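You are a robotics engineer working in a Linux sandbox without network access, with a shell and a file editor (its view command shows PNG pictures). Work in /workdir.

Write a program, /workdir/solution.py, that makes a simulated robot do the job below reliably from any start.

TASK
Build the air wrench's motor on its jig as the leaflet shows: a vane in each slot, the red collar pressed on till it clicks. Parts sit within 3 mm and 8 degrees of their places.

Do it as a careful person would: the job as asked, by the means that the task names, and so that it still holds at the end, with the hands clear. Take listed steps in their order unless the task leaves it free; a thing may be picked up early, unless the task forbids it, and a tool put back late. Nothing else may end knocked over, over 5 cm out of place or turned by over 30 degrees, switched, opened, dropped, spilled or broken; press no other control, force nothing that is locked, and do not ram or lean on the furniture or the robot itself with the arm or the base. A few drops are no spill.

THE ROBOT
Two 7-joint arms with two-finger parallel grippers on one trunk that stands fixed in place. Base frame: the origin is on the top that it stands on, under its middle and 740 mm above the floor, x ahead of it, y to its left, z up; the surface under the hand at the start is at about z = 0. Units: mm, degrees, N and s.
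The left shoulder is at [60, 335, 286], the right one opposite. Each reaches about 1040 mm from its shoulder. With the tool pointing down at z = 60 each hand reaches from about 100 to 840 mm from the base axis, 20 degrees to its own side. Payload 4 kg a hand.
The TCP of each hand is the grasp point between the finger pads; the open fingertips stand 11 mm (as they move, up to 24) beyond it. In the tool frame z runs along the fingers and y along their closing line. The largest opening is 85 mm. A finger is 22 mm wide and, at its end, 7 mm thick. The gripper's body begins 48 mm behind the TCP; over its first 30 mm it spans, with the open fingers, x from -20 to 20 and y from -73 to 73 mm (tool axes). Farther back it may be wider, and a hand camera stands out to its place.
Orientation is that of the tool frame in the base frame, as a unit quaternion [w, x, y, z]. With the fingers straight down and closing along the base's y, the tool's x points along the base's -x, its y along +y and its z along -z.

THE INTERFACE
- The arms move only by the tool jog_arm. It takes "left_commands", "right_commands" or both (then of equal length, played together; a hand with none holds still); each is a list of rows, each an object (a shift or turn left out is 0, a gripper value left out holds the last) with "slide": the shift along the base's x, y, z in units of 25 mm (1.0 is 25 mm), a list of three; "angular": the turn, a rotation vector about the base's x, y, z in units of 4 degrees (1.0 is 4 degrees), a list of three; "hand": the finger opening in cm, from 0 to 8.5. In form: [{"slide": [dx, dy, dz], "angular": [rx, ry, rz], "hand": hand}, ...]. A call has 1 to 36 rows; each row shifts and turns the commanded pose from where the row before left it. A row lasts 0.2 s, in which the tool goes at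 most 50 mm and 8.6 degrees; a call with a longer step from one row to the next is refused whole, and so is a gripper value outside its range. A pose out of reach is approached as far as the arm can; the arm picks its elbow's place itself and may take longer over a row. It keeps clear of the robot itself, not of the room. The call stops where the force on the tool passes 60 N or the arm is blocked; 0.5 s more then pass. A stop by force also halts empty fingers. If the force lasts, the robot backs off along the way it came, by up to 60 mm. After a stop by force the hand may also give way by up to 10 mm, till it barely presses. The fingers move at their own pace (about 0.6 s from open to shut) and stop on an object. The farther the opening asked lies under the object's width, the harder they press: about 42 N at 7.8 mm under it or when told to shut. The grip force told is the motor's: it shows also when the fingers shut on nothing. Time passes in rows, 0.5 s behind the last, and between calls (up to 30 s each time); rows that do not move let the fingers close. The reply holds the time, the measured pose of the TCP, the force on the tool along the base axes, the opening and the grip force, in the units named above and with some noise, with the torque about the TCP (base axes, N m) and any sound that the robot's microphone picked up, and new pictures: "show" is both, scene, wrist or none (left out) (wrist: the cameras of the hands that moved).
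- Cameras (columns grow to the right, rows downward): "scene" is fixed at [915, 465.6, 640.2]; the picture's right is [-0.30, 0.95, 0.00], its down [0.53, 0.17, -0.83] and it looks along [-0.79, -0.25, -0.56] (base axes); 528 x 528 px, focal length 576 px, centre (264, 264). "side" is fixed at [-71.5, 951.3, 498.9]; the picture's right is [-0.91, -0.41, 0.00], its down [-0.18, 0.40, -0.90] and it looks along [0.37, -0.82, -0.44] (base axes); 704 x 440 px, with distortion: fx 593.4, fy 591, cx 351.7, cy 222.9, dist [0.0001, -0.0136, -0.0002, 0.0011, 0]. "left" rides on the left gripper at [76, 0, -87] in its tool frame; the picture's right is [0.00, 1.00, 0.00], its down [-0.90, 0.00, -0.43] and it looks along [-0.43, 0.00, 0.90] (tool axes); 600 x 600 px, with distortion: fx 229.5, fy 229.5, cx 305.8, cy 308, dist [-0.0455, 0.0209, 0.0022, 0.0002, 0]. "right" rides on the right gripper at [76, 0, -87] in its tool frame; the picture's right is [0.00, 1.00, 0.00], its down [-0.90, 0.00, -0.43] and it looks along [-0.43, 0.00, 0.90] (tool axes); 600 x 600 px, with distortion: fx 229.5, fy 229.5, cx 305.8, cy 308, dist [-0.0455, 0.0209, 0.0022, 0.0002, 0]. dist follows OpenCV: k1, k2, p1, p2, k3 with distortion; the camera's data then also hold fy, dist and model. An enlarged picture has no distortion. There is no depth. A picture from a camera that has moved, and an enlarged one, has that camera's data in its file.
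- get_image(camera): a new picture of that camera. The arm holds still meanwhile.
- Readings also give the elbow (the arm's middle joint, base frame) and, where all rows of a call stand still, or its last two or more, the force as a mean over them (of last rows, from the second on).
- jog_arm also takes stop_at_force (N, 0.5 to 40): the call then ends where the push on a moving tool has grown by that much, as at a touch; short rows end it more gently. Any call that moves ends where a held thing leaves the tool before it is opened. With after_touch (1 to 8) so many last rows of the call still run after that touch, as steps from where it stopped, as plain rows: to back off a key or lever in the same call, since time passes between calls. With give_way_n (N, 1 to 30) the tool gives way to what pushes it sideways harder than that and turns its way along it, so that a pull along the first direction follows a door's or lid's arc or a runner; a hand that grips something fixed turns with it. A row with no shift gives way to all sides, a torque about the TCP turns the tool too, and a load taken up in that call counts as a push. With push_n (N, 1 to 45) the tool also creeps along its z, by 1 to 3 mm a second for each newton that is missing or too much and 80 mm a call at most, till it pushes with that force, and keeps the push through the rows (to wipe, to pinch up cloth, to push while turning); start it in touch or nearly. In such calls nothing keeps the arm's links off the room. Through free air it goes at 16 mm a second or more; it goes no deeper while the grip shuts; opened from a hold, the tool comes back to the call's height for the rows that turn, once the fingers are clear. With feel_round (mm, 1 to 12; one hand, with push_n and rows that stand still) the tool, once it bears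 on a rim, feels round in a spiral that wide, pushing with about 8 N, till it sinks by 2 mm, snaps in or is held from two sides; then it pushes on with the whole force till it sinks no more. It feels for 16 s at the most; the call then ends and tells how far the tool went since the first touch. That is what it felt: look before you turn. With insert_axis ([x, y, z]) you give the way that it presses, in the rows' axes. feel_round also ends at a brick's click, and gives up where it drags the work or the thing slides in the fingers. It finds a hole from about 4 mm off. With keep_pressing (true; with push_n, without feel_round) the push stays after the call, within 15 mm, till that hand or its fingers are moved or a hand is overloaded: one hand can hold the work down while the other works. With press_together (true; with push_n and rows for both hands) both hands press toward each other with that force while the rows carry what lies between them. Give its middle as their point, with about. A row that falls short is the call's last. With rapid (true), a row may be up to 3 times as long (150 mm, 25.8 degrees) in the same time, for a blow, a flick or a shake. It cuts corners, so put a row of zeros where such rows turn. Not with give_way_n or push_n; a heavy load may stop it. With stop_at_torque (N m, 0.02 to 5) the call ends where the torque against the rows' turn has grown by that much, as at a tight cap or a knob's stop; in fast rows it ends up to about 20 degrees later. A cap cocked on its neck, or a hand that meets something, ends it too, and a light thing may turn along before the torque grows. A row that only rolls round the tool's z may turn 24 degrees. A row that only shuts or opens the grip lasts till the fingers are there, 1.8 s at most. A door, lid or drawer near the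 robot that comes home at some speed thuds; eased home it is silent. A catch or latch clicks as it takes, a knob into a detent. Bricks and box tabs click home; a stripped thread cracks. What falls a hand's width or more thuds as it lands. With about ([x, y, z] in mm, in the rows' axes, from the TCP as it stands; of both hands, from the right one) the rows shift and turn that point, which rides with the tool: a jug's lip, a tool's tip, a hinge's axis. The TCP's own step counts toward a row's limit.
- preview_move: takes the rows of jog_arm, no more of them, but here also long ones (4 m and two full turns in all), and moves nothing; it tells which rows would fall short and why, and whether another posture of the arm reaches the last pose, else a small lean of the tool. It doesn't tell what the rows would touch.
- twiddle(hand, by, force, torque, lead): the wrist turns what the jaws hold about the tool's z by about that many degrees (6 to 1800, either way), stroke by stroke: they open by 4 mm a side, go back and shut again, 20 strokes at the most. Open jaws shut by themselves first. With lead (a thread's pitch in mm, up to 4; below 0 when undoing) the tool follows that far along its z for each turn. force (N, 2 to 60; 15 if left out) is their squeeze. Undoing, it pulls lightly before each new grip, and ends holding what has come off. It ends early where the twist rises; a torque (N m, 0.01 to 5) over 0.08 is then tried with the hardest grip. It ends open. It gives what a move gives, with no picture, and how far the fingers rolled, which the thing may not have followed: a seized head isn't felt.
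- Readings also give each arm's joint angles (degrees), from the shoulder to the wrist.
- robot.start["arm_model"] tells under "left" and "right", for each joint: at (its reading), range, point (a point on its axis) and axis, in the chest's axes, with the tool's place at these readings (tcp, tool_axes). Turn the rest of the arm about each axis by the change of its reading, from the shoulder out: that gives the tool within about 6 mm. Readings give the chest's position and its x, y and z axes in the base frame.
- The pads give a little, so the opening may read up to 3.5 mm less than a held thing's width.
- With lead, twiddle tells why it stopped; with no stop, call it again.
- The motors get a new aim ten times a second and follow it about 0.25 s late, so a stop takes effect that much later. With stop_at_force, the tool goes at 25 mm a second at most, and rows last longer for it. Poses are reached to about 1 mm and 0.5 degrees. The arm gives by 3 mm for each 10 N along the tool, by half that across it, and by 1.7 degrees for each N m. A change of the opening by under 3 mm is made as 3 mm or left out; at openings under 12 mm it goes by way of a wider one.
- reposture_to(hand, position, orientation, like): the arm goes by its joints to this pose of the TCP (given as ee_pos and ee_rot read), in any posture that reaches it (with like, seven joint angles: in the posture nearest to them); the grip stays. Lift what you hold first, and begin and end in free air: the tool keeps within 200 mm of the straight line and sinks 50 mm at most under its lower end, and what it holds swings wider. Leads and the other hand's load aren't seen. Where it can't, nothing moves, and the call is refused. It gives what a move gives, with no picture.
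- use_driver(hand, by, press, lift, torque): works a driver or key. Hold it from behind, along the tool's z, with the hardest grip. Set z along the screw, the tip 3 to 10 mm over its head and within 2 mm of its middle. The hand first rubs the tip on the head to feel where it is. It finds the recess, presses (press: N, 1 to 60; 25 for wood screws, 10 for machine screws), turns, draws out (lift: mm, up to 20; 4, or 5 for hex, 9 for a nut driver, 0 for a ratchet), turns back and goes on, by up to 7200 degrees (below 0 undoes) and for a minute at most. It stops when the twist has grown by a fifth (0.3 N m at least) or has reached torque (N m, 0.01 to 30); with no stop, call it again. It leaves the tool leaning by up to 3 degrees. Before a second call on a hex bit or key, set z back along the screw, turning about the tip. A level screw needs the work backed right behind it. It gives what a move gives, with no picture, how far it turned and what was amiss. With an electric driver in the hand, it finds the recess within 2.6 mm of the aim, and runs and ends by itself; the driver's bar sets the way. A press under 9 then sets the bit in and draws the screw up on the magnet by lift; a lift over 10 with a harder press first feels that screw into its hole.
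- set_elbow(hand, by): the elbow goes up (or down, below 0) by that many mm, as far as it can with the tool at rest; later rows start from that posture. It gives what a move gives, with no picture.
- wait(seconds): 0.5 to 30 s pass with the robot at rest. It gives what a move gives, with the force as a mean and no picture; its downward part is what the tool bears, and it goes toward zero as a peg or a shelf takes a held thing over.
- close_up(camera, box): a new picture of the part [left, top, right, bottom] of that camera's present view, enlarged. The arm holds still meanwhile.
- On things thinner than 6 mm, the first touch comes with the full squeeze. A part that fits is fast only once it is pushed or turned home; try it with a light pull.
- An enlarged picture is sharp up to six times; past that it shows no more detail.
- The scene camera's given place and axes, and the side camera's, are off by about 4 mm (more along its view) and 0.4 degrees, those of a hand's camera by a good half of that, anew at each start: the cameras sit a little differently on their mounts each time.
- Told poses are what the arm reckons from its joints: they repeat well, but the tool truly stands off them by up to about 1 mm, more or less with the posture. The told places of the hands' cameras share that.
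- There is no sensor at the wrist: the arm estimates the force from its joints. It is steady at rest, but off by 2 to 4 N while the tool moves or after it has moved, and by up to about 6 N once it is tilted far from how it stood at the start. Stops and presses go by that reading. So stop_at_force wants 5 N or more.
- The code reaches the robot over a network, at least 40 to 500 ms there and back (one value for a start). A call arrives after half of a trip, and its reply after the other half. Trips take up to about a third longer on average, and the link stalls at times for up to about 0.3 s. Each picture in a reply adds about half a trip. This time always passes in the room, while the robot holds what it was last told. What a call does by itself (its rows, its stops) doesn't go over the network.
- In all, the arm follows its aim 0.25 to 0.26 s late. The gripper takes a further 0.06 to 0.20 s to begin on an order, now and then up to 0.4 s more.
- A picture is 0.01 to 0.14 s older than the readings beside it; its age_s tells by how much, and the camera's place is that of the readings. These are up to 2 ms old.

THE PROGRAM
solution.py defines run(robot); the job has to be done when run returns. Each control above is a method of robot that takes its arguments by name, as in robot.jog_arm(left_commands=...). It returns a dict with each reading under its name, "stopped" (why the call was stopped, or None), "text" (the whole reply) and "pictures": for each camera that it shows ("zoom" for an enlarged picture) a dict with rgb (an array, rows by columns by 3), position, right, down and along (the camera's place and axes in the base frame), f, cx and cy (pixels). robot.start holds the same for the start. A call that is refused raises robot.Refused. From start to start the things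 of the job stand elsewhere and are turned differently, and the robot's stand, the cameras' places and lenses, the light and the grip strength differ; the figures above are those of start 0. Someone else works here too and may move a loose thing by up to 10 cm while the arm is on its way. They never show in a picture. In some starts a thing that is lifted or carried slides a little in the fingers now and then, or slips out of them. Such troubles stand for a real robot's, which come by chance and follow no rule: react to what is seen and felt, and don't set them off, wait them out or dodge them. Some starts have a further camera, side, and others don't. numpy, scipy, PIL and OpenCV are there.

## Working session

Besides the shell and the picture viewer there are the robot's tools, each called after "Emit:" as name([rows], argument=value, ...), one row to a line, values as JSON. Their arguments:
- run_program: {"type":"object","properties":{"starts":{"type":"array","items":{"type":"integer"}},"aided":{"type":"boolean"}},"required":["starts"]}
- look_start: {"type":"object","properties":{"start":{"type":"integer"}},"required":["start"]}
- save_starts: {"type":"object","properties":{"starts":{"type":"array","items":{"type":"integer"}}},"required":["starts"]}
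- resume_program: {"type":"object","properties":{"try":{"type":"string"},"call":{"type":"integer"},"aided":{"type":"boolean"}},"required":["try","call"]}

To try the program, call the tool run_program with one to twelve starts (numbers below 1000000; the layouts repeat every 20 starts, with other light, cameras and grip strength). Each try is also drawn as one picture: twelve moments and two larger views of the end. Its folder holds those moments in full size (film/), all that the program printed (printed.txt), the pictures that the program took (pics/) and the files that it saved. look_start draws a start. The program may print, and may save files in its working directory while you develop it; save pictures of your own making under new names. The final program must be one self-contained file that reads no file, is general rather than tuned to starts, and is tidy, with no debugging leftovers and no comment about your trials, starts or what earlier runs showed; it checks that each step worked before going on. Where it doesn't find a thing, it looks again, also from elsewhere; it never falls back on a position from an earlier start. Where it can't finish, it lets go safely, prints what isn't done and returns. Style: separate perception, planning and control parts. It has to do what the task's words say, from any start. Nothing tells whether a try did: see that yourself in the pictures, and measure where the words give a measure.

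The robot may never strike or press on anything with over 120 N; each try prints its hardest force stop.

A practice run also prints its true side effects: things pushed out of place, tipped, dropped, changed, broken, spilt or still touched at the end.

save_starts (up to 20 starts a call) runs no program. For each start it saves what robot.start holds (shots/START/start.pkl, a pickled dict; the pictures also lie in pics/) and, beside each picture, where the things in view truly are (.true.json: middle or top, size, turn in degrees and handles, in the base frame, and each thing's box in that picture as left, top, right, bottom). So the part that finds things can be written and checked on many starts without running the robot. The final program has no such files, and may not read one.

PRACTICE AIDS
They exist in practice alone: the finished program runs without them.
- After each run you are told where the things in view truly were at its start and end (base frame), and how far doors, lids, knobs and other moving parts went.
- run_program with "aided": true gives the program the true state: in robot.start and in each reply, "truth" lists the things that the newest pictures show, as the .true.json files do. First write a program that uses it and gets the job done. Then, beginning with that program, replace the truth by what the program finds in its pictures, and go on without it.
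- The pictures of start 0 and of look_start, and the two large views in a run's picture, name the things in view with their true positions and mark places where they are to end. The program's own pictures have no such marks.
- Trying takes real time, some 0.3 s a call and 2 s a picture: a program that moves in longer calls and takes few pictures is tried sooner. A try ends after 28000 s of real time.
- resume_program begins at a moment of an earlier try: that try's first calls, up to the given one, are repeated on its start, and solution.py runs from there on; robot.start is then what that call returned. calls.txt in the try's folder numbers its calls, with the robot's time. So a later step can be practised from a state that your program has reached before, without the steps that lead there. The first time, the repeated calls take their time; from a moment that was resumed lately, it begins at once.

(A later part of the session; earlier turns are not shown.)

```bash
cd /workdir && for r in 025_start0 025_start1 025_start2 025_start4; do echo $r; awk '/^== /{k=$2} /^  #.* w /{for(i=1;i<=NF;i++) if($i=="w") w=$(i+1); if(h) {print k, w; h=0}} /^hold/{h=1}' runs/$r/log.txt | sort | uniq -c | awk '{printf "%s:%s(%s) ", $2,$3,$1} END{print ""}'; done; sed -n 1,12p runs/025_start4/calls.txt | cut -c1-200; grep -n "" runs/025_start4/log.txt | sed -n '/#219 /,/#226 /p' | cut -c1-220
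```

```text
025_start0
alloy:58.0(3) alloy:66.8(1) bearing:27.6(1) bronze:57.6(3) bronze:58.0(2) bronze:67.2(1) bronze:67.6(1) collar:22.0(1) cylinder:58.0(3) cylinder:67.6(1) dowel:4.8(1) rotor:11.6(1) vane:2.8(6) 
025_start1
alloy:58.0(3) alloy:67.3(1) bearing:27.6(1) bronze:58.0(2) bronze:67.6(1) collar:21.3(1) cylinder:58.0(4) cylinder:67.6(1) dowel:4.8(1) rotor:12.0(1) vane:2.9(6) 
025_start2
alloy:58.0(3) alloy:67.1(1) bearing:0.0(1) bronze:57.7(2) bronze:67.1(1) cylinder:58.0(3) cylinder:67.6(1) dowel:4.7(1) rotor:11.7(1) vane:0.0(1) vane:2.9(5) 
025_start4
alloy:58.0(6) alloy:67.2(1) bearing:27.2(1) bronze:58.0(3) bronze:67.6(1) collar:21.2(1) cylinder:58.0(4) cylinder:67.6(1) dowel:4.8(1) rotor:12.0(1) vane:0.0(2) vane:2.9(4) 
1 1.8 s jog_arm
2 1.9 s get_image
3 3.6 s jog_arm
4 3.7 s get_image
5 4.4 s close_up
6 4.9 s preview_move
7 11.1 s jog_arm
8 13.9 s reposture_to
9 14.1 s preview_move
10 16.1 s jog_arm
11 16.3 s get_image
12 16.4 s close_up
270:  #219 t311.9 l n4   [149.7, -138.8, 81.5] F [-0.8, -0.8, 0.9] w 16.8 q [65, 40, -23, 98, 20, 46, -7]  
271:  #220 t313.5 l n5 {'stop_at_force': 7.0}  [149.8, -138.9, 70.9] F [0.2, -0.9, 0.3] w 16.8 q [65, 42, -22, 98, 21, 45, -7]  
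272:  #221 t314.7 l n1  0.0 [149.9, -138.9, 70.9] F [0.1, -0.9, 0.4] w 3.2 q [65, 42, -22, 98, 21, 45, -7]  
273:ref None
274:  #222 t316.1 l n4   [149.9, -138.7, 91.2] F [-0.2, -1.5, 0.0] w 3.6 q [64, 40, -23, 97, 20, 47, -6]  
275:  #224 t317.1 l n12   [150.2, -139.1, 117.6] F [-0.3, -2.2, 0.0] w 0.0 q [64, 37, -24, 96, 18, 51, -6] stopped in row 1 (left hand): the held thing left the tool; the commanded pose is now the measured one 
276:SETBACK the left arm didn't get through: stopped in row 1 (left hand): the held thing left the tool; the commanded pose is now the measured one
277:  #225 t318.3 l n3   [150.3, -139.1, 117.6] F [-0.5, -1.9, -0.2] w 0.0 q [64, 37, -24, 95, 18, 51, -5]  
278:== vane -30 @225 cpu 13 dow(24,-1,60 y0 t1) bro(0,0,38 y1 t0) rot(0,0,73 y120 t0) cyl(1,0,66 y-1 t0) van(11,6,67 y121 t0)
279:  #227 t321.5 l n12   [177.3, 120.1, 190.9] F [1.6, -2.1, 0.2] w 0.0 q [46, 1, -15, 130, 0, 49, -31]  
280:  #228 t322.3 l n1   [177.3, 120.1, 184.5] F [0.9, -1.8, -0.4] w 0.0 q [46, 2, -15, 131, 0, 48, -31]  
281:  #229 close_up ['pics/263_zoom.png']
282:hold [-15.42  -0.21  56.45] moved [-7.09 -0.21 -6.45] [ -0.16 -10.04   0.01] fit 0.64 true ([39.3, -10.7, 82.1], 0) tilt 10.4
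283:  #230 close_up ['pics/264_zoom.png']
284:mark rotor [-0.21 -0.36  0.  ] 0.49 fit 0.94
285:  #231 t324.5 l n5   [209.5, 100.6, 186.9] F [0.0, -1.8, -1.5] w 0.0 q [47, 0, -16, 133, 9, 39, -39]  
286:  #232 t326.3 l n6 {'stop_at_force': 7.0}  [209.2, 100.7, 179.1] F [-0.3, -2.1, -0.4] w 0.0 q [47, 1, -16, 134, 11, 37, -42]  
287:  #233 t329.1 l n11 {'stop_at_force': 7.0}  [209.7, 100.4, 148.8] F [-0.8, -2.2, -0.1] w 0.0 q [48, 6, -16, 137, 16, 30, -48]  
288:  #234 t330.7 l n5 {'stop_at_force': 7.0}  [209.5, 100.7, 142.6] F [-1.9, -2.1, -0.4] w 0.0 q [49, 7, -16, 138, 17, 28, -49]  
289:  #235 t332.5 l n6 {'stop_at_force': 7.0}  [209.6, 100.6, 135.6] F [-0.9, -1.2, -1.1] w 0.0 q [50, 8, -15, 138, 19, 27, -51]  
290:  #236 t334.1 l n5 {'stop_at_force': 7.0}  [209.5, 100.6, 131.2] F [0.4, -1.3, -0.9] w 0.0 q [50, 9, -15, 139, 20, 26, -52]  
291:lowered [205.17 104.04  72.94] [204.95 103.54  73.5 ]
292:  #237 t335.8 l n1  1.2 [209.5, 100.6, 131.2] F [0.4, -1.3, -0.9] w 12.0 q [50, 9, -15, 139, 20, 26, -52]  
293:  #238 t337.2 l n4   [209.9, 100.2, 154.3] F [-0.1, -1.3, -2.8] w 12.0 q [48, 5, -16, 136, 15, 31, -46]  
294:  #239 close_up ['pics/274_zoom.png']
295:seat [ 2.43 -0.06  0.  ] [ 0.    0.   -1.78] fit 0.88 colours 0.0
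296:  #241 t339.0 l n3   [135.3, 157.5, 154.7] F [0.7, -1.2, 0.3] w 12.0 q [46, -1, -19, 142, -1, 40, -26]  
297:  #242 close_up ['pics/277_zoom.png']
298:seat [-0.14  0.61  0.  ] [0.   0.   1.37] fit 0.76 colours 0.83
299:== vane 90 @242 cpu 14 dow(24,-1,60 y0 t1) bro(0,0,38 y1 t0) rot(0,0,73 y120 t0) cyl(1,0,66 y-1 t0) van(11,6,67 y121 t0)
300:plan left 9.9 lean 0 goal [194.92 121.36  51.8 ]
301:  #244 t342.6 l n8  1.7 [149.8, -108.2, 153.4] F [-1.2, -2.0, -1.3] w 16.8 q [59, 32, -28, 99, 18, 54, -5]  
302:  #245 t343.6 l n2   [149.4, -108.3, 89.5] F [-0.7, -0.9, 0.0] w 16.8 q [62, 37, -25, 103, 22, 45, -8]  
303:  #247 close_up ['pics/283_zoom.png']
304:confirm [ 149.91 -100.34    8.  ] 89.99 was [ 149.12 -100.65    8.  ] 89.98 fit 1.0 colours 1.0
305:  #248 t345.4 l n4   [149.9, -107.7, 81.4] F [-0.6, -1.3, 1.0] w 16.8 q [62, 38, -25, 103, 22, 43, -8]  
306:  #249 t347.2 l n5 {'stop_at_force': 7.0}  [150.4, -107.7, 71.4] F [0.1, -0.9, 0.2] w 16.8 q [62, 39, -24, 104, 23, 42, -9]  
307:  #250 t348.9 l n1  0.0 [150.1, -108.4, 71.6] F [0.4, 0.2, 3.3] w 2.9 q [62, 39, -24, 104, 23, 42, -9]  
308:ref None
309:  #251 t350.4 l n4   [149.9, -108.7, 91.7] F [-0.5, -0.8, -0.5] w 2.9 q [61, 37, -25, 103, 22, 45, -8]  
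310:  #253 t356.6 l n27   [195.2, 89.5, 190.8] F [-0.5, -2.0, -0.8] w 2.9 q [65, 5, 5, 126, 0, 49, -150]  
311:  #254 t357.4 l n1   [195.4, 89.3, 185.8] F [0.4, -0.1, 0.0] w 2.9 q [65, 6, 5, 126, 0, 48, -150]  
312:  #255 close_up ['pics/291_zoom.png']
313:hold [-7.87 -0.3  64.8 ] moved [ 0.01 -0.3   1.18] [0.09 0.01 0.  ] fit 1.0 true ([0.5, -0.2, -1.5], 0) tilt 0.09
314:  #256 close_up ['pics/292_zoom.png']
315:mark rotor [-0.04 -0.02  0.  ] 0.31 fit 0.99
316:  #257 t359.5 l n5   [194.8, 129.2, 185.6] F [0.5, -1.1, 0.5] w 2.9 q [62, 1, 7, 131, 0, 48, -146]  
317:  #258 t361.3 l n6 {'stop_at_force': 7.0}  [194.6, 129.4, 177.7] F [-1.0, -0.5, 1.6] w 2.9 q [62, 2, 7, 132, 0, 46, -146]  
318:  #259 t363.7 l n9 {'stop_at_force': 7.0}  [194.5, 129.2, 155.3] F [0.3, -0.9, 1.3] w 2.9 q [62, 5, 6, 134, -1, 40, -145]  
319:  #260 t365.3 l n5 {'stop_at_force': 7.0}  [194.6, 129.1, 148.6] F [-0.4, 0.1, 0.6] w 2.9 q [62, 6, 6, 135, -1, 39, -145]  
320:  #261 t367.1 l n6 {'stop_at_force': 7.0}  [194.6, 129.6, 141.7] F [0.0, 0.8, -1.3] w 2.9 q [62, 7, 6, 136, -1, 37, -145]  
321:  #262 t368.8 l n5 {'stop_at_force': 7.0}  [194.5, 129.4, 134.1] F [-0.4, 1.5, -0.3] w 2.9 q [62, 8, 6, 137, -1, 35, -145]  
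322:  #263 t371.0 l n8 {'stop_at_force': 7.0}  [194.4, 129.7, 115.8] F [-0.3, 0.6, 0.1] w 2.9 q [61, 12, 6, 138, -2, 30, -144]  
323:lowered [194.14 122.01  50.97] [194.89 121.63  51.8 ]
324:  #264 t372.0 l n1  1.2 [194.4, 129.7, 115.8] F [-0.1, 0.7, 0.3] w 12.0 q [61, 12, 6, 138, -2, 30, -143]  
325:  #265 t373.8 l n6   [194.8, 129.4, 152.6] F [0.7, -0.5, -1.1] w 12.0 q [62, 6, 6, 135, -1, 40, -145]  
326:  #266 close_up ['pics/303_zoom.png']
327:seat [ 1.16 -0.14  0.  ] [0.   0.   0.46] fit 1.0 colours 1.0
328:== vane -90 @266 cpu 15 dow(24,-1,60 y0 t1) bro(0,0,38 y1 t0) rot(0,0,73 y120 t0) cyl(1,0,66 y-1 t0) van(0,12,67 y-180 t0) van(11,6,67 y121 t0)
329:plan left 6.8 lean 0 goal [194.91  98.16  51.8 ]
330:  #268 t379.8 l n23  1.7 [148.5, -79.2, 151.8] F [-1.5, -2.5, -1.8] w 16.8 q [57, 29, -30, 105, 18, 51, -5]  
331:  #269 t380.8 l n2   [148.7, -79.1, 88.8] F [-0.7, -1.4, -1.6] w 16.8 q [60, 35, -26, 109, 23, 41, -9]  
332:  #271 close_up ['pics/308_zoom.png']
333:confirm [149.74 -70.62   8.  ] 89.92 was [149.13 -70.65   8.  ] 89.98 fit 1.0 colours 1.0
334:  #272 t382.6 l n4   [149.7, -79.0, 81.4] F [-0.1, -0.8, -1.0] w 16.8 q [60, 36, -26, 109, 23, 41, -9]  
335:  #273 t384.2 l n5 {'stop_at_force': 7.0}  [149.5, -78.5, 70.4] F [0.4, -1.1, 0.0] w 16.8 q [60, 37, -25, 109, 24, 39, -9]  
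336:  #274 t385.4 l n1  0.0 [149.5, -78.6, 70.5] F [0.3, -1.0, 0.3] w 2.9 q [60, 37, -25, 109, 24, 39, -9]  
337:ref None
338:  #275 t386.8 l n4   [149.7, -77.9, 90.3] F [1.1, -3.0, 0.1] w 2.9 q [59, 35, -26, 109, 22, 42, -8]  
339:  #277 t390.0 l n11   [194.6, 130.4, 189.5] F [-0.1, -0.6, -0.6] w 0.0 q [25, 2, -31, 130, 1, 49, 33] stopped in row 11 (left hand): the held thing left the tool; the commanded pose is now the measured one 
340:SETBACK the left arm didn't get through: stopped in row 11 (left hand): the held thing left the tool; the commanded pose is now the measured one
341:  #278 t391.2 l n3   [194.7, 130.3, 189.4] F [-0.1, -0.7, -0.6] w 0.0 q [25, 2, -31, 130, 1, 49, 33]  ['heard: thud']
342:== vane -90 @278 cpu 15 dow(24,-1,60 y0 t1) bro(0,0,38 y1 t0) rot(0,0,73 y120 t0) cyl(1,0,66 y-1 t0) van(0,12,67 y-180 t0) van(11,6,67 y121 t0)
343:  #280 t392.6 l n3   [194.6, 130.5, 190.6] F [0.1, -0.2, -0.4] w 0.0 q [25, 2, -31, 130, 1, 49, 34]  
344:  #281 t393.4 l n1   [194.8, 130.3, 184.2] F [0.6, -0.1, 1.0] w 0.0 q [26, 3, -31, 130, 2, 48, 33]  
345:  #282 close_up ['pics/320_zoom.png']
346:hold [-14.98   0.33  55.75] moved [-7.26  0.33 -6.78] [  0.05 -10.29  -0.  ] fit 0.65 true ([19.6, -0.7, 82.6], 0) tilt 10.37
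347:  #283 close_up ['pics/321_zoom.png']
348:mark rotor [-0.05 -0.12  0.  ] 0.53 fit 0.93
349:  #284 t395.6 l n5   [195.7, 93.4, 186.4] F [0.3, -0.5, 0.6] w 0.0 q [23, 1, -30, 133, -9, 39, 43]  
350:  #285 t397.5 l n6 {'stop_at_force': 7.0}  [195.7, 93.1, 178.5] F [-0.4, -2.1, 0.2] w 0.0 q [24, 2, -30, 134, -8, 37, 42]  
351:  #286 t400.4 l n11 {'stop_at_force': 7.0}  [195.3, 92.8, 147.9] F [2.2, -1.2, -1.0] w 0.0 q [26, 7, -30, 137, -4, 28, 38]  
352:  #287 t402.0 l n5 {'stop_at_force': 7.0}  [195.5, 93.2, 140.6] F [1.1, -2.1, 0.5] w 0.0 q [26, 8, -30, 138, -3, 26, 37]  
353:  #288 t403.8 l n6 {'stop_at_force': 7.0}  [195.8, 93.5, 134.0] F [0.8, -1.5, 0.2] w 0.0 q [27, 10, -29, 139, -2, 24, 36]  
354:  #289 t405.4 l n5 {'stop_at_force': 7.0}  [195.6, 93.2, 126.8] F [0.2, -0.5, -1.0] w 0.0 q [28, 11, -29, 139, -1, 22, 35]  
355:  #290 t407.2 l n6 {'stop_at_force': 7.0}  [195.5, 93.3, 119.9] F [0.0, -1.8, -0.4] w 0.0 q [29, 12, -28, 140, 0, 20, 34]  
356:lowered [195.24  98.23  62.38] [194.92  97.73  63.  ]
357:  #291 t408.4 l n1  1.2 [195.5, 93.3, 119.9] F [0.0, -1.7, -0.3] w 12.0 q [29, 12, -28, 140, 0, 20, 34]  
358:  #292 t410.1 l n5   [196.4, 92.7, 154.0] F [-0.1, -1.2, -1.3] w 12.0 q [24, 6, -31, 136, -5, 30, 39]  
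359:  #293 close_up ['pics/332_zoom.png']
360:seat [5.   0.08 0.  ] [0.   0.   1.35] fit 0.93 colours 0.69
361:== vane 150 @293 cpu 16 dow(24,-1,60 y0 t1) bro(0,0,38 y1 t0) rot(0,0,73 y120 t0) cyl(1,0,66 y-1 t0) van(0,12,67 y-180 t0) van(11,6,67 y121 t0)
362:plan left 9.5 lean 0 goal [184.87 115.57  51.8 ]
363:  #295 t412.4 l n5  1.7 [148.7, -48.4, 151.9] F [0.9, -0.7, 0.2] w 16.8 q [60, 24, -23, 110, 13, 48, 1]  
364:  #296 t413.6 l n2   [149.3, -48.5, 88.6] F [0.5, -1.0, -0.7] w 16.8 q [62, 31, -20, 114, 17, 37, -3]  
365:  #298 close_up ['pics/337_zoom.png']
366:confirm [149.95 -40.66   8.  ] -269.71 was [149.14 -40.65   8.  ] 89.98 fit 1.0 colours 1.0
367:  #299 t415.4 l n4   [149.7, -48.3, 80.8] F [-0.2, -1.5, 0.3] w 16.8 q [62, 32, -19, 115, 18, 36, -4]  
368:  #300 t417.0 l n5 {'stop_at_force': 7.0}  [149.9, -48.6, 70.9] F [-0.1, -1.3, 1.3] w 16.8 q [63, 33, -19, 115, 18, 34, -4]  
369:  #301 t418.2 l n1  0.0 [149.9, -48.6, 70.8] F [-0.1, -1.3, 1.3] w 2.9 q [63, 33, -19, 115, 18, 34, -4]  
370:ref None
371:  #302 t419.6 l n4   [150.5, -48.3, 91.2] F [-0.1, -0.9, 1.0] w 2.9 q [62, 31, -20, 114, 17, 38, -3]  
372:  #304 t424.4 l n20   [212.7, 99.9, 190.3] F [0.2, -1.8, 0.2] w 2.9 q [10, 10, -52, 124, 10, 50, 142]  
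373:  #305 t425.2 l n1   [212.8, 99.8, 184.4] F [0.1, -1.5, 0.0] w 2.9 q [10, 11, -52, 125, 12, 49, 140]  
374:  #306 close_up ['pics/345_zoom.png']
375:hold [-8.13 -0.3  62.  ] moved [-0.37 -0.3  -0.82] [ 0.06 -0.51 -0.  ] fit 1.0 true ([-0.3, 0.5, 0.9], 0) tilt 0.37
376:  #307 close_up ['pics/346_zoom.png']
377:mark rotor [ 0.05 -0.16  0.  ] 0.38 fit 0.88
378:  #308 t427.4 l n5   [178.1, 119.8, 184.4] F [-0.7, -2.4, 0.8] w 2.9 q [8, 5, -54, 130, 6, 48, 143]  
379:  #309 t429.2 l n6 {'stop_at_force': 7.0}  [178.2, 119.1, 177.0] F [-1.2, -2.3, 1.5] w 2.9 q [10, 7, -54, 130, 7, 47, 141]  
380:  #310 t431.8 l n10 {'stop_at_force': 7.0}  [178.0, 119.5, 152.6] F [0.3, -0.2, 0.5] w 2.9 q [14, 11, -52, 133, 13, 41, 134]  
381:  #311 t433.4 l n5 {'stop_at_force': 7.0}  [178.0, 119.4, 146.3] F [-0.8, -0.3, -0.3] w 2.9 q [16, 12, -51, 134, 15, 40, 132]  
382:  #312 t435.2 l n6 {'stop_at_force': 7.0}  [178.0, 119.4, 138.1] F [-0.2, 1.1, 0.3] w 2.9 q [17, 14, -50, 135, 17, 38, 130]  
383:  #313 t436.9 l n5 {'stop_at_force': 7.0}  [178.3, 119.1, 132.3] F [0.7, 0.8, -0.4] w 2.9 q [19, 15, -49, 135, 19, 37, 128]  
384:  #314 t439.1 l n8 {'stop_at_force': 7.0}  [178.0, 119.3, 115.9] F [0.9, 0.2, -0.5] w 2.9 q [22, 18, -46, 137, 23, 34, 123]  
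385:lowered [184.53 115.57  53.82] [184.73 115.6   54.5 ]
386:  #315 t440.1 l n1  1.2 [178.1, 119.3, 115.9] F [0.9, 0.2, -0.5] w 12.0 q [22, 18, -46, 137, 23, 34, 123]  
387:  #316 t441.9 l n6   [177.6, 119.4, 152.2] F [0.5, -0.4, 0.0] w 12.0 q [14, 12, -53, 133, 14, 41, 134]  
388:  #317 close_up ['pics/357_zoom.png']
389:seat [0.16 0.37 0.  ] [0.   0.   0.49] fit 1.0 colours 1.0
390:== vane -150 @317 cpu 16 dow(24,-1,60 y0 t1) bro(0,0,38 y1 t0) rot(0,0,73 y120 t0) cyl(1,0,66 y-1 t0) van(-10,5,67 y-120 t0) van(0,12,67 y-180 t0) van(11,6,67 y121 t0)
391:plan left 7.0 lean 0 goal [184.86 103.97  51.8 ]
392:  #319 t446.5 l n16  1.7 [149.5, -18.9, 151.9] F [0.7, 0.7, -1.0] w 16.8 q [59, 21, -21, 115, 10, 46, 4]  
393:  #320 t447.5 l n2   [148.6, -18.9, 88.8] F [-1.0, -0.1, -0.6] w 16.8 q [62, 28, -18, 120, 15, 34, 0]  
394:  #322 close_up ['pics/362_zoom.png']
395:confirm [149.8  -10.31   8.  ] 89.84 was [149.15 -10.65   8.  ] 89.98 fit 1.0 colours 0.94
396:  #323 t449.3 l n4   [150.3, -18.6, 80.9] F [-0.2, -2.1, -0.2] w 16.8 q [63, 29, -17, 120, 15, 33, -1]  
397:  #324 t450.9 l n5 {'stop_at_force': 7.0}  [149.6, -18.5, 70.5] F [-0.1, -0.5, 0.0] w 16.8 q [63, 30, -16, 121, 16, 31, -1]  
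398:  #325 t452.1 l n1  0.0 [149.6, -18.5, 70.6] F [-0.1, -0.4, 0.2] w 2.9 q [63, 30, -16, 121, 16, 31, -1]  
399:ref None
400:  #326 t453.6 l n4   [149.7, -18.5, 90.5] F [-0.9, -1.2, -0.4] w 2.9 q [62, 28, -18, 120, 15, 34, 0]  
401:  #328 t456.8 l n12   [212.6, 120.0, 189.9] F [-0.8, -3.2, 0.7] w 2.9 q [27, 4, -29, 127, 3, 49, 92]  
402:  #329 t457.6 l n1   [212.2, 119.8, 184.1] F [-1.9, -2.1, 1.6] w 2.9 q [27, 5, -29, 128, 3, 48, 93]  
403:  #330 close_up ['pics/371_zoom.png']
404:hold [-7.89 -0.31 63.6 ] moved [ 0.12 -0.31  0.98] [0.41 0.17 0.  ] fit 0.97 true ([-0.2, 0.3, -1.0], 1) tilt 0.53
405:  #331 close_up ['pics/372_zoom.png']
406:mark rotor [-0.24 -0.14  0.  ] 0.42 fit 0.91
407:  #332 t459.7 l n5   [177.8, 98.9, 183.9] F [-0.3, -0.7, -0.4] w 2.9 q [33, 6, -32, 128, 4, 48, 82]  
408:  #333 t461.5 l n6 {'stop_at_force': 7.0}  [177.6, 99.2, 176.6] F [0.4, -0.8, -0.5] w 2.9 q [33, 7, -32, 129, 5, 46, 81]  
409:  #334 t463.9 l n9 {'stop_at_force': 7.0}  [177.4, 99.1, 154.6] F [-0.4, -1.8, 0.3] w 2.9 q [35, 10, -32, 131, 8, 41, 78]  
410:  #335 t465.6 l n5 {'stop_at_force': 7.0}  [177.4, 98.9, 147.4] F [-0.1, -0.8, -0.1] w 2.9 q [35, 11, -31, 132, 9, 40, 76]  
411:  #336 t467.4 l n6 {'stop_at_force': 7.0}  [177.8, 99.0, 140.5] F [-0.9, -0.3, -1.7] w 2.9 q [36, 12, -31, 132, 10, 38, 75]  
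412:  #337 t469.0 l n5 {'stop_at_force': 7.0}  [177.4, 99.3, 133.4] F [0.5, -1.1, -0.5] w 2.9 q [37, 13, -31, 133, 12, 36, 74]  
< truncated lines 164-199 >
...500.4 l n4   [195.6, 108.7, 145.1] F [0.3, -2.0, -1.2] w 58.0 q [40, 10, -20, 133, 4, 38, 29]  
449:SETBACK it didn't go in
450:  #366 t501.7 l n3   [195.7, 108.7, 145.0] F [0.4, -2.0, -1.2] w 58.0 q [40, 10, -20, 133, 4, 38, 29]  
451:== alloy end plate 0.0 @366 cpu 19 dow(24,-1,60 y0 t1) bro(0,0,38 y1 t0) rot(0,0,73 y121 t0) cyl(1,0,66 y-1 t0) van(-10,-6,67 y-60 t0) van(-10,5,67 y-120 t0) van(0,12,67 y-180 t0) van(11,6,67 y121 t0) all(0,-1,129 y-
452:  #368 t503.2 l n4   [195.9, 171.2, 150.9] F [1.2, -1.3, -1.4] w 58.0 q [31, 2, -17, 140, 0, 38, 42]  
453:  #369 t504.0 l n1   [195.9, 170.7, 144.9] F [0.2, 0.3, -0.4] w 58.0 q [31, 3, -18, 140, 1, 36, 41]  
454:  #370 close_up ['pics/413_zoom.png']
455:hold [-0.79 -0.09 22.48] moved [ 0.04 -0.39 -0.33] [-0.05  0.37  0.27] fit 0.99 true ([0.2, -0.0, -0.6], 1) tilt 0.52
456:  #371 close_up ['pics/414_zoom.png']
457:mark shaft [ 0.28 -0.42  0.  ] 0.0 fit 1.0
458:  #372 close_up ['pics/415_zoom.png']
459:mark dowel [ 1.85 -0.9   0.  ] 0.0 fit 1.0
460:  #373 t506.5 l n6   [195.6, 109.1, 145.4] F [1.4, 0.7, -0.6] w 58.0 q [39, 10, -21, 133, 5, 38, 28]  
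461:  #374 t508.4 l n6 {'stop_at_force': 7.0}  [195.6, 109.0, 138.4] F [1.5, 0.8, -0.5] w 58.0 q [40, 11, -21, 133, 6, 36, 27]  
462:  #375 t510.0 l n5 {'stop_at_force': 7.0}  [195.7, 108.9, 131.1] F [0.6, 0.3, 0.0] w 58.0 q [40, 12, -20, 134, 7, 35, 26]  
463:  #376 close_up ['pics/419_zoom.png']
464:hold [-0.79  0.26 22.36] moved [ 0.    0.35 -0.12] [ 0.04  0.02 -0.1 ] fit 0.97 true ([-0.5, -0.6, -0.3], 0) tilt 0.18
465:  #377 t511.4 l n3 {'stop_at_force': 7.0}  [197.1, 108.9, 130.6] F [0.5, -0.3, -0.3] w 58.0 q [40, 12, -20, 134, 7, 35, 27]  
466:  #378 t513.0 l n5 {'stop_at_force': 7.0}  [196.2, 109.2, 123.9] F [0.6, 0.2, -0.3] w 58.0 q [40, 13, -20, 135, 8, 33, 26]  
467:  #379 close_up ['pics/422_zoom.png']
468:hold [-0.84  0.19 22.64] moved [-0.05 -0.07  0.28] [ 0.03 -0.45 -0.13] fit 0.99 true ([-0.1, -0.0, -0.8], 0) tilt 0.34
469:  #380 t515.3 l n7 {'stop_at_force': 7.0}  [196.2, 108.7, 110.7] F [0.0, 0.3, 4.4] w 58.0 q [42, 16, -19, 136, 9, 30, 24]  
470:lowered [196.01 109.38  88.05] [196.07 109.52  89.  ]
471:  #381 close_up ['pics/424_zoom.png']
472:hold [-0.84  0.27 22.27] moved [-0.    0.08 -0.37] [-0.24 -0.01  0.05] fit 0.99 true ([0.4, -0.1, -0.6], 0) tilt 0.38
473:  #382 t516.6 l n1  6.7 [196.3, 108.7, 109.7] F [0.9, -0.9, 0.1] w 67.2 q [41, 16, -19, 136, 9, 29, 24]  
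474:  #383 t518.2 l n5   [196.1, 109.1, 145.6] F [1.2, -1.3, -0.8] w 67.2 q [38, 10, -22, 133, 5, 38, 29]  
475:  #384 close_up ['pics/427_zoom.png']
476:seat [ 0.92 -1.01 -0.07] [-0.22  0.44 -1.34] fit 0.99 colours 0.52
477:== bearing 0.0 @384 cpu 20 dow(24,-1,60 y0 t1) bro(0,0,38 y1 t0) rot(1,0,73 y121 t0) cyl(1,0,66 y-1 t0) van(-10,-6,67 y-60 t0) van(-10,5,67 y-120 t0) van(0,12,67 y-180 t0) van(11,6,67 y121 t0) all(1,-1,95 y-2 t0)
478:plan left 4.2 lean 0 goal [194.91 109.76  99.4 ]
479:  #386 t523.5 l n12  4.2 [243.6, -69.1, 145.2] F [-0.6, -1.7, 2.1] w 42.0 q [66, 28, 1, 102, -1, 50, -65]  
480:  #387 t524.8 l n3   [243.5, -69.5, 44.2] F [-0.4, -1.4, 0.7] w 42.0 q [66, 39, 1, 107, -1, 34, -64]  
481:  #389 close_up ['pics/432_zoom.png']
482:confirm [243.48 -69.41   0.  ] 0.0 was [242.96 -68.97   0.  ] 0.0 fit 1.0 colours 1.0
483:  #390 t526.6 l n4   [244.0, -69.6, 36.8] F [0.8, -1.4, 1.1] w 42.0 q [66, 40, 1, 107, -1, 33, -64]  
484:  #391 t528.2 l n5 {'stop_at_force': 7.0}  [243.7, -69.0, 26.6] F [1.5, -0.9, 0.9] w 42.0 q [66, 41, 1, 108, -1, 32, -64]  
485:  #392 t529.9 l n1  0.0 [243.8, -69.0, 26.6] F [1.6, -0.9, 0.9] w 27.2 q [66, 41, 1, 108, -1, 32, -64]  
486:  #393 close_up ['pics/437_zoom.png']
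487:ref (array([0.08, 0.12, 0.06]), array([-0.16,  0.81, -0.  ]), 0.99)
488:  #394 t531.5 l n4   [243.8, -68.9, 47.2] F [0.8, -2.3, -1.7] w 27.2 q [66, 38, 1, 107, -1, 34, -64]  
489:  #396 t534.6 l n11   [155.5, 110.1, 154.8] F [0.1, 0.5, 0.2] w 0.0 q [65, 5, -1, 135, 0, 40, -66] stopped in row 11 (left hand): the held thing left the tool; the commanded pose is now the measured one 
490:SETBACK the left arm didn't get through: stopped in row 11 (left hand): the held thing left the tool; the commanded pose is now the measured one
491:  #397 t535.8 l n3   [155.4, 110.2, 154.8] F [0.5, 0.0, 0.3] w 0.0 q [65, 5, -1, 135, 0, 40, -66]  
492:  #398 t536.8 l n1  3.7 [155.4, 110.3, 154.7] F [0.5, -0.1, 0.3] w 36.8 q [65, 5, -1, 135, 0, 40, -66]  
493:== bearing 0.0 @398 cpu 22 dow(24,-1,60 y0 t1) bro(0,0,38 y1 t0) rot(1,0,73 y121 t0) cyl(1,0,66 y-1 t0) van(-10,-6,67 y-60 t0) van(-10,5,67 y-120 t0) van(0,12,67 y-180 t0) van(11,6,67 y121 t0) all(1,-1,95 y-2 t0)
494:  #400 t538.0 l n2   [125.0, 109.9, 211.0] F [-0.3, -1.0, -1.0] w 36.8 q [68, -4, -5, 130, 0, 53, -73]  
495:  #401 get_image ['pics/445_left.png']
496:hunches [('beari', 0.12, 16.0, -70.0), ('beari', 0.08, 30.0, 192.0)]
497:  #402 close_up ['pics/446_zoom.png']
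498:recognise bearing False 0.12 [ 16.07 -69.96   0.  ] [ 14.56 -69.11   0.  ] 0 fit 0.16 colours 0.1
499:  #403 close_up ['pics/447_zoom.png']
500:recognise bearing False 0.07 [ 30.07 192.04   0.  ] [ 20.7  185.62   0.  ] 0 fit 0.31 colours 0.11
501:  #405 t540.3 l n4   [39.0, 175.5, 209.6] F [0.5, -0.5, -2.7] w 36.8 q [62, -16, -26, 138, -8, 57, -112]  
502:  #406 get_image ['pics/450_left.png']
503:hunches [('beari', 0.68, 9.0, 187.0)]
504:  #407 close_up ['pics/451_zoom.png']
505:recognise bearing False 0.68 [  8.72 187.05   0.  ] [  9.99 187.46   0.  ] 0 fit 1.0 colours 0.99
506:plan left 19.3 lean 30 goal [194.91 109.76  99.4 ]
507:  #409 t546.0 l n20  4.2 [14.0, 183.1, 153.8] F [-0.6, -2.4, 1.7] w 42.0 q [63, 16, -16, 134, -14, 57, -23]  
508:  #410 t547.4 l n4   [14.7, 183.5, 47.0] F [0.3, -0.8, -0.6] w 42.0 q [64, 37, -15, 140, -14, 30, -20]  
509:  #412 close_up ['pics/456_zoom.png']
510:confirm [ 10.38 186.42   0.  ] 0.0 was [  9.99 187.46   0.  ] 0.0 fit 0.85 colours 0.99
511:  #413 t549.2 l n4   [14.2, 182.1, 39.0] F [0.4, -1.5, 1.7] w 42.0 q [65, 39, -15, 140, -14, 29, -20]  
512:  #414 t550.9 l n5 {'stop_at_force': 7.0}  [14.1, 182.2, 29.3] F [-0.1, -1.6, 1.9] w 42.0 q [65, 41, -15, 141, -14, 26, -19]  
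513:  #415 t551.9 l n1  0.0 [14.1, 182.2, 29.3] F [-0.2, -1.7, 2.1] w 27.2 q [65, 41, -15, 141, -14, 26, -19]  
514:  #416 close_up ['pics/460_zoom.png']
515:ref (array([ 0.44,  0.19, -1.31]), array([-0.42,  3.66,  0.01]), 0.77)
516:  #417 t553.9 l n4   [14.1, 182.6, 49.6] F [-0.6, 0.2, -0.9] w 27.2 q [65, 36, -15, 140, -14, 31, -20]  
517:  #419 t557.1 l n11   [160.6, 110.2, 157.5] F [-0.1, -0.8, 1.4] w 27.2 q [40, 21, -1, 122, -21, 62, -26]  
518:  #420 t557.9 l n1   [160.7, 110.1, 151.6] F [-0.1, 0.0, 1.9] w 27.2 q [40, 22, -1, 123, -22, 61, -26]  
519:  #421 close_up ['pics/466_zoom.png']
520:hold [ 6.61  0.34 31.43] moved [-3.11  0.34  3.23] [-0.84  0.18 -0.01] fit 0.81 true ([1.0, -0.1, -2.8], 179) tilt 0.61
521:  #422 close_up ['pics/467_zoom.png']
522:mark shaft [ 0.14 -0.26  0.  ] 0.0 fit 1.0
523:  #423 t560.8 l n6   [205.5, 109.6, 152.0] F [-1.1, -0.2, 0.9] w 27.2 q [39, 26, 3, 116, -19, 66, -24]  
524:  #424 t562.4 l n5 {'stop_at_force': 7.0}  [205.0, 109.5, 145.6] F [0.3, -0.9, 0.6] w 27.2 q [39, 26, 2, 117, -20, 64, -23]  
525:  #425 t564.0 l n5 {'stop_at_force': 7.0}  [204.2, 109.4, 140.3] F [-0.6, -0.8, 5.3] w 27.2 q [38, 27, 2, 117, -20, 63, -23]  
526:  #426 t566.2 l n6 {'stop_at_force': 14.0}  [205.5, 109.4, 136.0] F [1.1, -0.1, 2.8] w 27.2 q [38, 27, 2, 117, -20, 63, -22] stopped in row 6 (left hand): TOUCH 
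527:lowered [195.37 109.52 105.52] [195.16 109.6   99.4 ]
528:  #427 t567.4 l n1  3.7 [205.5, 109.4, 135.9] F [1.2, -0.8, 1.8] w 37.2 q [38, 27, 2, 117, -20, 63, -22]  
529:  #428 t568.8 l n4   [205.0, 109.6, 153.6] F [1.1, -1.5, -1.5] w 37.2 q [38, 25, 2, 116, -19, 66, -24]  
530:  #430 t570.6 l n5  1.55 [194.8, 109.5, 152.5] F [-0.7, -0.8, -0.1] w 15.2 q [60, 8, 2, 132, -1, 40, -57]  
531:  #431 close_up ['pics/476_zoom.png']
532:mark shaft [ 0.84 -0.76  0.  ] 0.0 fit 1.0
533:  #432 t572.2 l n4   [195.8, 109.5, 147.9] F [0.0, -0.5, -0.3] w 15.2 q [60, 8, 2, 133, 0, 39, -58]  
534:  #433 t574.1 l n18 {'stop_at_force': 7.0}  [195.8, 109.1, 143.8] F [0.6, 0.6, 1.6] w 15.2 q [60, 9, 2, 133, 0, 38, -58] stopped in row 6 (left hand): TOUCH 
535:touch 18.22
536:  #434 t575.3 l n3   [195.9, 109.6, 143.5] F [0.1, -0.1, 5.1] w 15.2 q [60, 9, 2, 133, 0, 38, -57]  
537:  #435 t576.5 l n3   [195.9, 109.4, 143.3] F [0.6, 1.3, 11.0] w 16.0 q [60, 9, 2, 133, 0, 38, -57]  
538:  #436 t577.7 l n3   [195.7, 109.3, 143.2] F [1.0, 1.4, 16.0] w 16.0 q [60, 9, 2, 133, 0, 38, -58]  
539:  #437 t578.9 l n3   [195.1, 109.4, 142.8] F [-0.2, 0.3, 23.5] w 16.4 q [60, 9, 2, 134, 0, 37, -57]  
540:  #438 t580.1 l n3   [195.0, 109.5, 142.6] F [-0.6, 1.4, 29.4] w 16.4 q [60, 9, 2, 134, 0, 37, -57]  
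541:  #439 t581.3 l n3   [194.8, 109.6, 142.4] F [-3.2, 0.9, 34.3] w 16.4 q [60, 9, 2, 134, 0, 37, -57]  
542:  #440 t582.6 l n3   [193.3, 110.0, 137.8] F [-6.3, -2.7, 29.3] w 16.0 q [60, 9, 2, 134, 0, 36, -57]  
543:  #441 t583.8 l n3   [193.3, 109.9, 135.9] F [-7.4, -1.8, 30.0] w 16.0 q [60, 10, 2, 134, 0, 35, -57]  
544:  #442 t585.0 l n3   [193.3, 109.8, 133.4] F [-6.7, -1.7, 30.3] w 16.0 q [60, 10, 2, 135, 0, 35, -57]  
545:  #443 t586.2 l n3   [193.4, 109.9, 131.5] F [-7.8, -1.3, 30.3] w 16.0 q [60, 10, 2, 135, 0, 34, -57]  
546:  #444 t587.4 l n3   [193.7, 110.2, 128.6] F [-9.2, -2.8, 30.8] w 16.0 q [60, 11, 2, 135, -1, 34, -56]  
547:  #445 t588.6 l n3   [193.7, 110.4, 126.5] F [-9.7, -3.1, 30.9] w 16.0 q [60, 11, 2, 135, -1, 33, -56]  
548:  #446 t589.8 l n3   [193.8, 110.0, 125.4] F [-8.2, -1.1, 32.8] w 16.0 q [60, 12, 2, 136, -1, 33, -57]  
549:  #447 t591.1 l n3   [193.8, 109.9, 125.4] F [-8.6, 0.3, 41.2] w 16.0 q [60, 12, 2, 135, 0, 33, -57]  
550:  #448 t592.3 l n3   [193.8, 109.9, 125.4] F [-11.3, -0.8, 46.8] w 16.0 q [60, 12, 2, 135, -1, 33, -57]  
551:  #449 t595.9 l n15   [196.9, 109.7, 145.1] F [0.2, -1.7, -0.2] w 15.2 q [60, 9, 2, 133, 0, 38, -58]  
552:pressed -0.18 False
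553:  #450 t596.9 l n2   [196.6, 109.2, 153.1] F [0.7, -2.3, -1.1] w 15.2 q [60, 8, 2, 132, 0, 40, -58]  
554:  #451 close_up ['pics/497_zoom.png']
555:seat [1.59 0.43 0.  ] [0. 0. 0.] fit 0.99 colours 0.88
556:== collar 0.0 @451 cpu 25 dow(24,-1,60 y0 t1) bro(0,0,38 y1 t0) rot(1,0,73 y120 t0) cyl(1,0,66 y-1 t0) van(-10,-6,67 y-60 t0) van(-10,6,67 y-120 t0) van(1,12,67 y-180 t0) van(11,6,67 y121 t0) all(2,0,95 y-2 t0) bea(1
557:plan left 5.7 lean 0 goal [194.91 109.76 101.  ]
558:  #453 t601.2 l n9  3.6 [260.0, -174.4, 152.8] F [-1.1, 0.3, 0.5] w 36.0 q [67, 39, -3, 79, 2, 61, -55]  
559:  #454 t602.6 l n4   [260.3, -173.9, 46.5] F [0.2, -2.1, -1.5] w 36.0 q [67, 48, -2, 85, 2, 48, -55]  
560:  #456 close_up ['pics/502_zoom.png']
561:confirm [ 266.63 -180.74    0.  ] 0.0 was [ 260.19 -174.65    0.  ] 0.0 fit 0.01 colours 0.0
562:SETBACK it isn't where it was
563:== collar 0.0 @456 cpu 26 dow(24,-1,60 y0 t1) bro(0,0,38 y1 t0) rot(1,0,73 y120 t0) cyl(1,0,66 y-1 t0) van(-10,-6,67 y-60 t0) van(-10,6,67 y-120 t0) van(1,12,67 y-180 t0) van(11,6,67 y121 t0) all(2,0,95 y-2 t0) bea(1
564:  #458 t605.8 l n10   [245.9, -148.7, 211.3] F [0.7, -1.0, -0.6] w 36.0 q [60, 33, -15, 80, 8, 68, -15]  
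565:  #459 get_image ['pics/505_left.png']
566:hunches [('colla', 0.79, 281.0, -264.0)]
567:  #460 close_up ['pics/506_zoom.png']
568:recognise collar False 0.79 [ 280.5  -264.08    0.  ] [ 280.47 -265.28    0.  ] 0 fit 1.0 colours 1.0
569:plan left 5.9 lean 0 goal [194.91 109.76 101.  ]
570:  #462 t609.5 l n6  3.6 [280.3, -265.1, 151.4] F [0.3, -0.8, 0.2] w 36.0 q [69, 52, -2, 54, 2, 74, -56]  
571:  #463 t610.8 l n3   [281.1, -265.8, 46.5] F [0.3, -0.9, 1.1] w 36.0 q [69, 59, -2, 60, 2, 62, -56]  
572:  #465 close_up ['pics/511_zoom.png']
573:confirm [ 279.95 -265.24    0.  ] 0.0 was [ 280.47 -265.28    0.  ] 0.0 fit 0.96 colours 1.0
574:  #466 t612.6 l n4   [279.4, -265.1, 37.9] F [-0.7, -0.6, 1.0] w 36.0 q [69, 59, -2, 60, 2, 61, -56]  
575:  #467 t614.2 l n5 {'stop_at_force': 7.0}  [279.7, -265.4, 27.0] F [-0.3, -1.4, 1.1] w 36.0 q [69, 60, -2, 61, 2, 59, -56]  
576:  #468 t615.4 l n1  0.0 [279.6, -265.4, 27.0] F [-0.3, -1.4, 1.2] w 21.6 q [69, 60, -2, 61, 2, 59, -56]  
577:  #469 close_up ['pics/515_zoom.png']
578:ref (array([-0.02,  0.19,  0.28]), array([-0.04, -0.24,  0.  ]), 0.99)
579:  #470 t617.1 l n4   [279.8, -265.2, 47.4] F [-0.9, -0.3, -0.6] w 21.6 q [69, 58, -2, 60, 2, 62, -56]  
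580:  #472 t621.5 l n17   [154.4, 110.4, 154.8] F [-0.2, -2.8, -0.7] w 21.6 q [65, 5, -1, 135, 0, 40, -66]  
581:  #473 t622.3 l n1   [153.9, 110.0, 149.3] F [-0.1, -2.4, -0.1] w 21.6 q [65, 6, -1, 136, 0, 39, -66]  
582:  #474 close_up ['pics/521_zoom.png']
583:hold [ 0.37  0.06 27.11] moved [0.02 0.06 0.11] [-0.28  0.24 -0.  ] fit 0.97 true ([0.8, -0.0, -0.3], 0) tilt 0.31
584:  #475 close_up ['pics/522_zoom.png']
585:mark shaft [1.09 0.02 0.  ] 0.0 fit 0.98
586:  #476 t624.6 l n5   [195.7, 109.6, 148.9] F [-0.8, -1.3, 0.5] w 21.2 q [59, 8, 2, 132, -1, 40, -57]  
587:  #477 t626.2 l n5 {'stop_at_force': 7.0}  [195.5, 110.3, 142.1] F [0.4, -1.3, 0.9] w 21.2 q [59, 9, 2, 133, -1, 38, -57]  
588:  #478 t627.8 l n5 {'stop_at_force': 7.0}  [195.6, 109.8, 135.9] F [-0.1, -1.0, 0.3] w 21.2 q [59, 10, 1, 134, -1, 37, -57]  
589:  #479 t629.6 l n6 {'stop_at_force': 14.0}  [196.0, 109.6, 130.0] F [-1.3, 0.4, 12.5] w 21.2 q [59, 11, 1, 134, -1, 35, -57]  
590:lowered [196.15 109.64 102.89] [195.85 110.32 101.  ]
591:  #480 t631.1 l n1  3.1 [195.9, 109.8, 130.1] F [0.4, -0.6, 0.1] w 31.2 q [59, 11, 1, 134, -1, 35, -57]  
592:  #481 t632.7 l n5   [195.6, 110.4, 152.0] F [-0.6, -0.3, -0.8] w 31.2 q [59, 8, 1, 132, -1, 40, -57]  
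593:  #483 t634.1 l n1  1.55 [195.3, 110.1, 152.5] F [-1.3, -0.5, -1.0] w 15.2 q [59, 8, 1, 132, 0, 40, -58]  
594:  #484 close_up ['pics/531_zoom.png']
595:mark shaft [ 0.87 -0.24  0.  ] 0.0 fit 1.0
596:  #485 t635.8 l n4   [195.2, 109.7, 147.9] F [-1.1, -1.6, 0.2] w 15.2 q [59, 8, 1, 133, 0, 39, -58]  
597:  #486 t638.6 l n12 {'stop_at_force': 7.0}  [195.6, 109.3, 135.9] F [-1.2, -0.4, 1.6] w 15.6 q [59, 10, 1, 134, 0, 36, -58] stopped in row 11 (left hand): TOUCH 
598:touch 1.32
599:  #487 t639.8 l n3   [195.8, 109.8, 135.7] F [-2.0, -1.5, 6.1] w 15.6 q [59, 10, 1, 134, 0, 36, -57]  
600:  #488 t641.0 l n3   [195.8, 109.5, 135.4] F [-1.4, 0.1, 14.3] w 15.6 q [59, 10, 1, 134, 0, 36, -58]  
601:  #489 t642.3 l n3   [195.6, 109.3, 134.5] F [-0.1, -0.4, 16.1] w 15.6 q [59, 10, 1, 134, 0, 35, -58]  ['heard: snap']
602:  #490 t643.7 l n4   [196.1, 109.2, 136.9] F [0.0, -0.8, -0.3] w 15.2 q [59, 10, 1, 134, 0, 36, -58]  
603:pressed -0.08 True
604:  #491 t645.1 l n4   [196.2, 109.0, 152.5] F [-0.6, -0.8, -0.4] w 15.2 q [59, 8, 1, 132, 0, 40, -58]  
605:  #492 close_up ['pics/539_zoom.png']
606:seat [0.5  0.59 0.  ] [0. 0. 0.] fit 0.95 colours 0.97
607:  #494 t652.1 l n26   [89.0, 693.3, 219.9] F [0.6, -1.3, 0.3] w 15.2 q [-39, 19, 61, 110, -19, 61, -35]  
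608:  #495 t656.4 reposture_to  [89.4, 693.3, 220.3] q [-86, 13, 0, 108, 0, 58, -58] 
```

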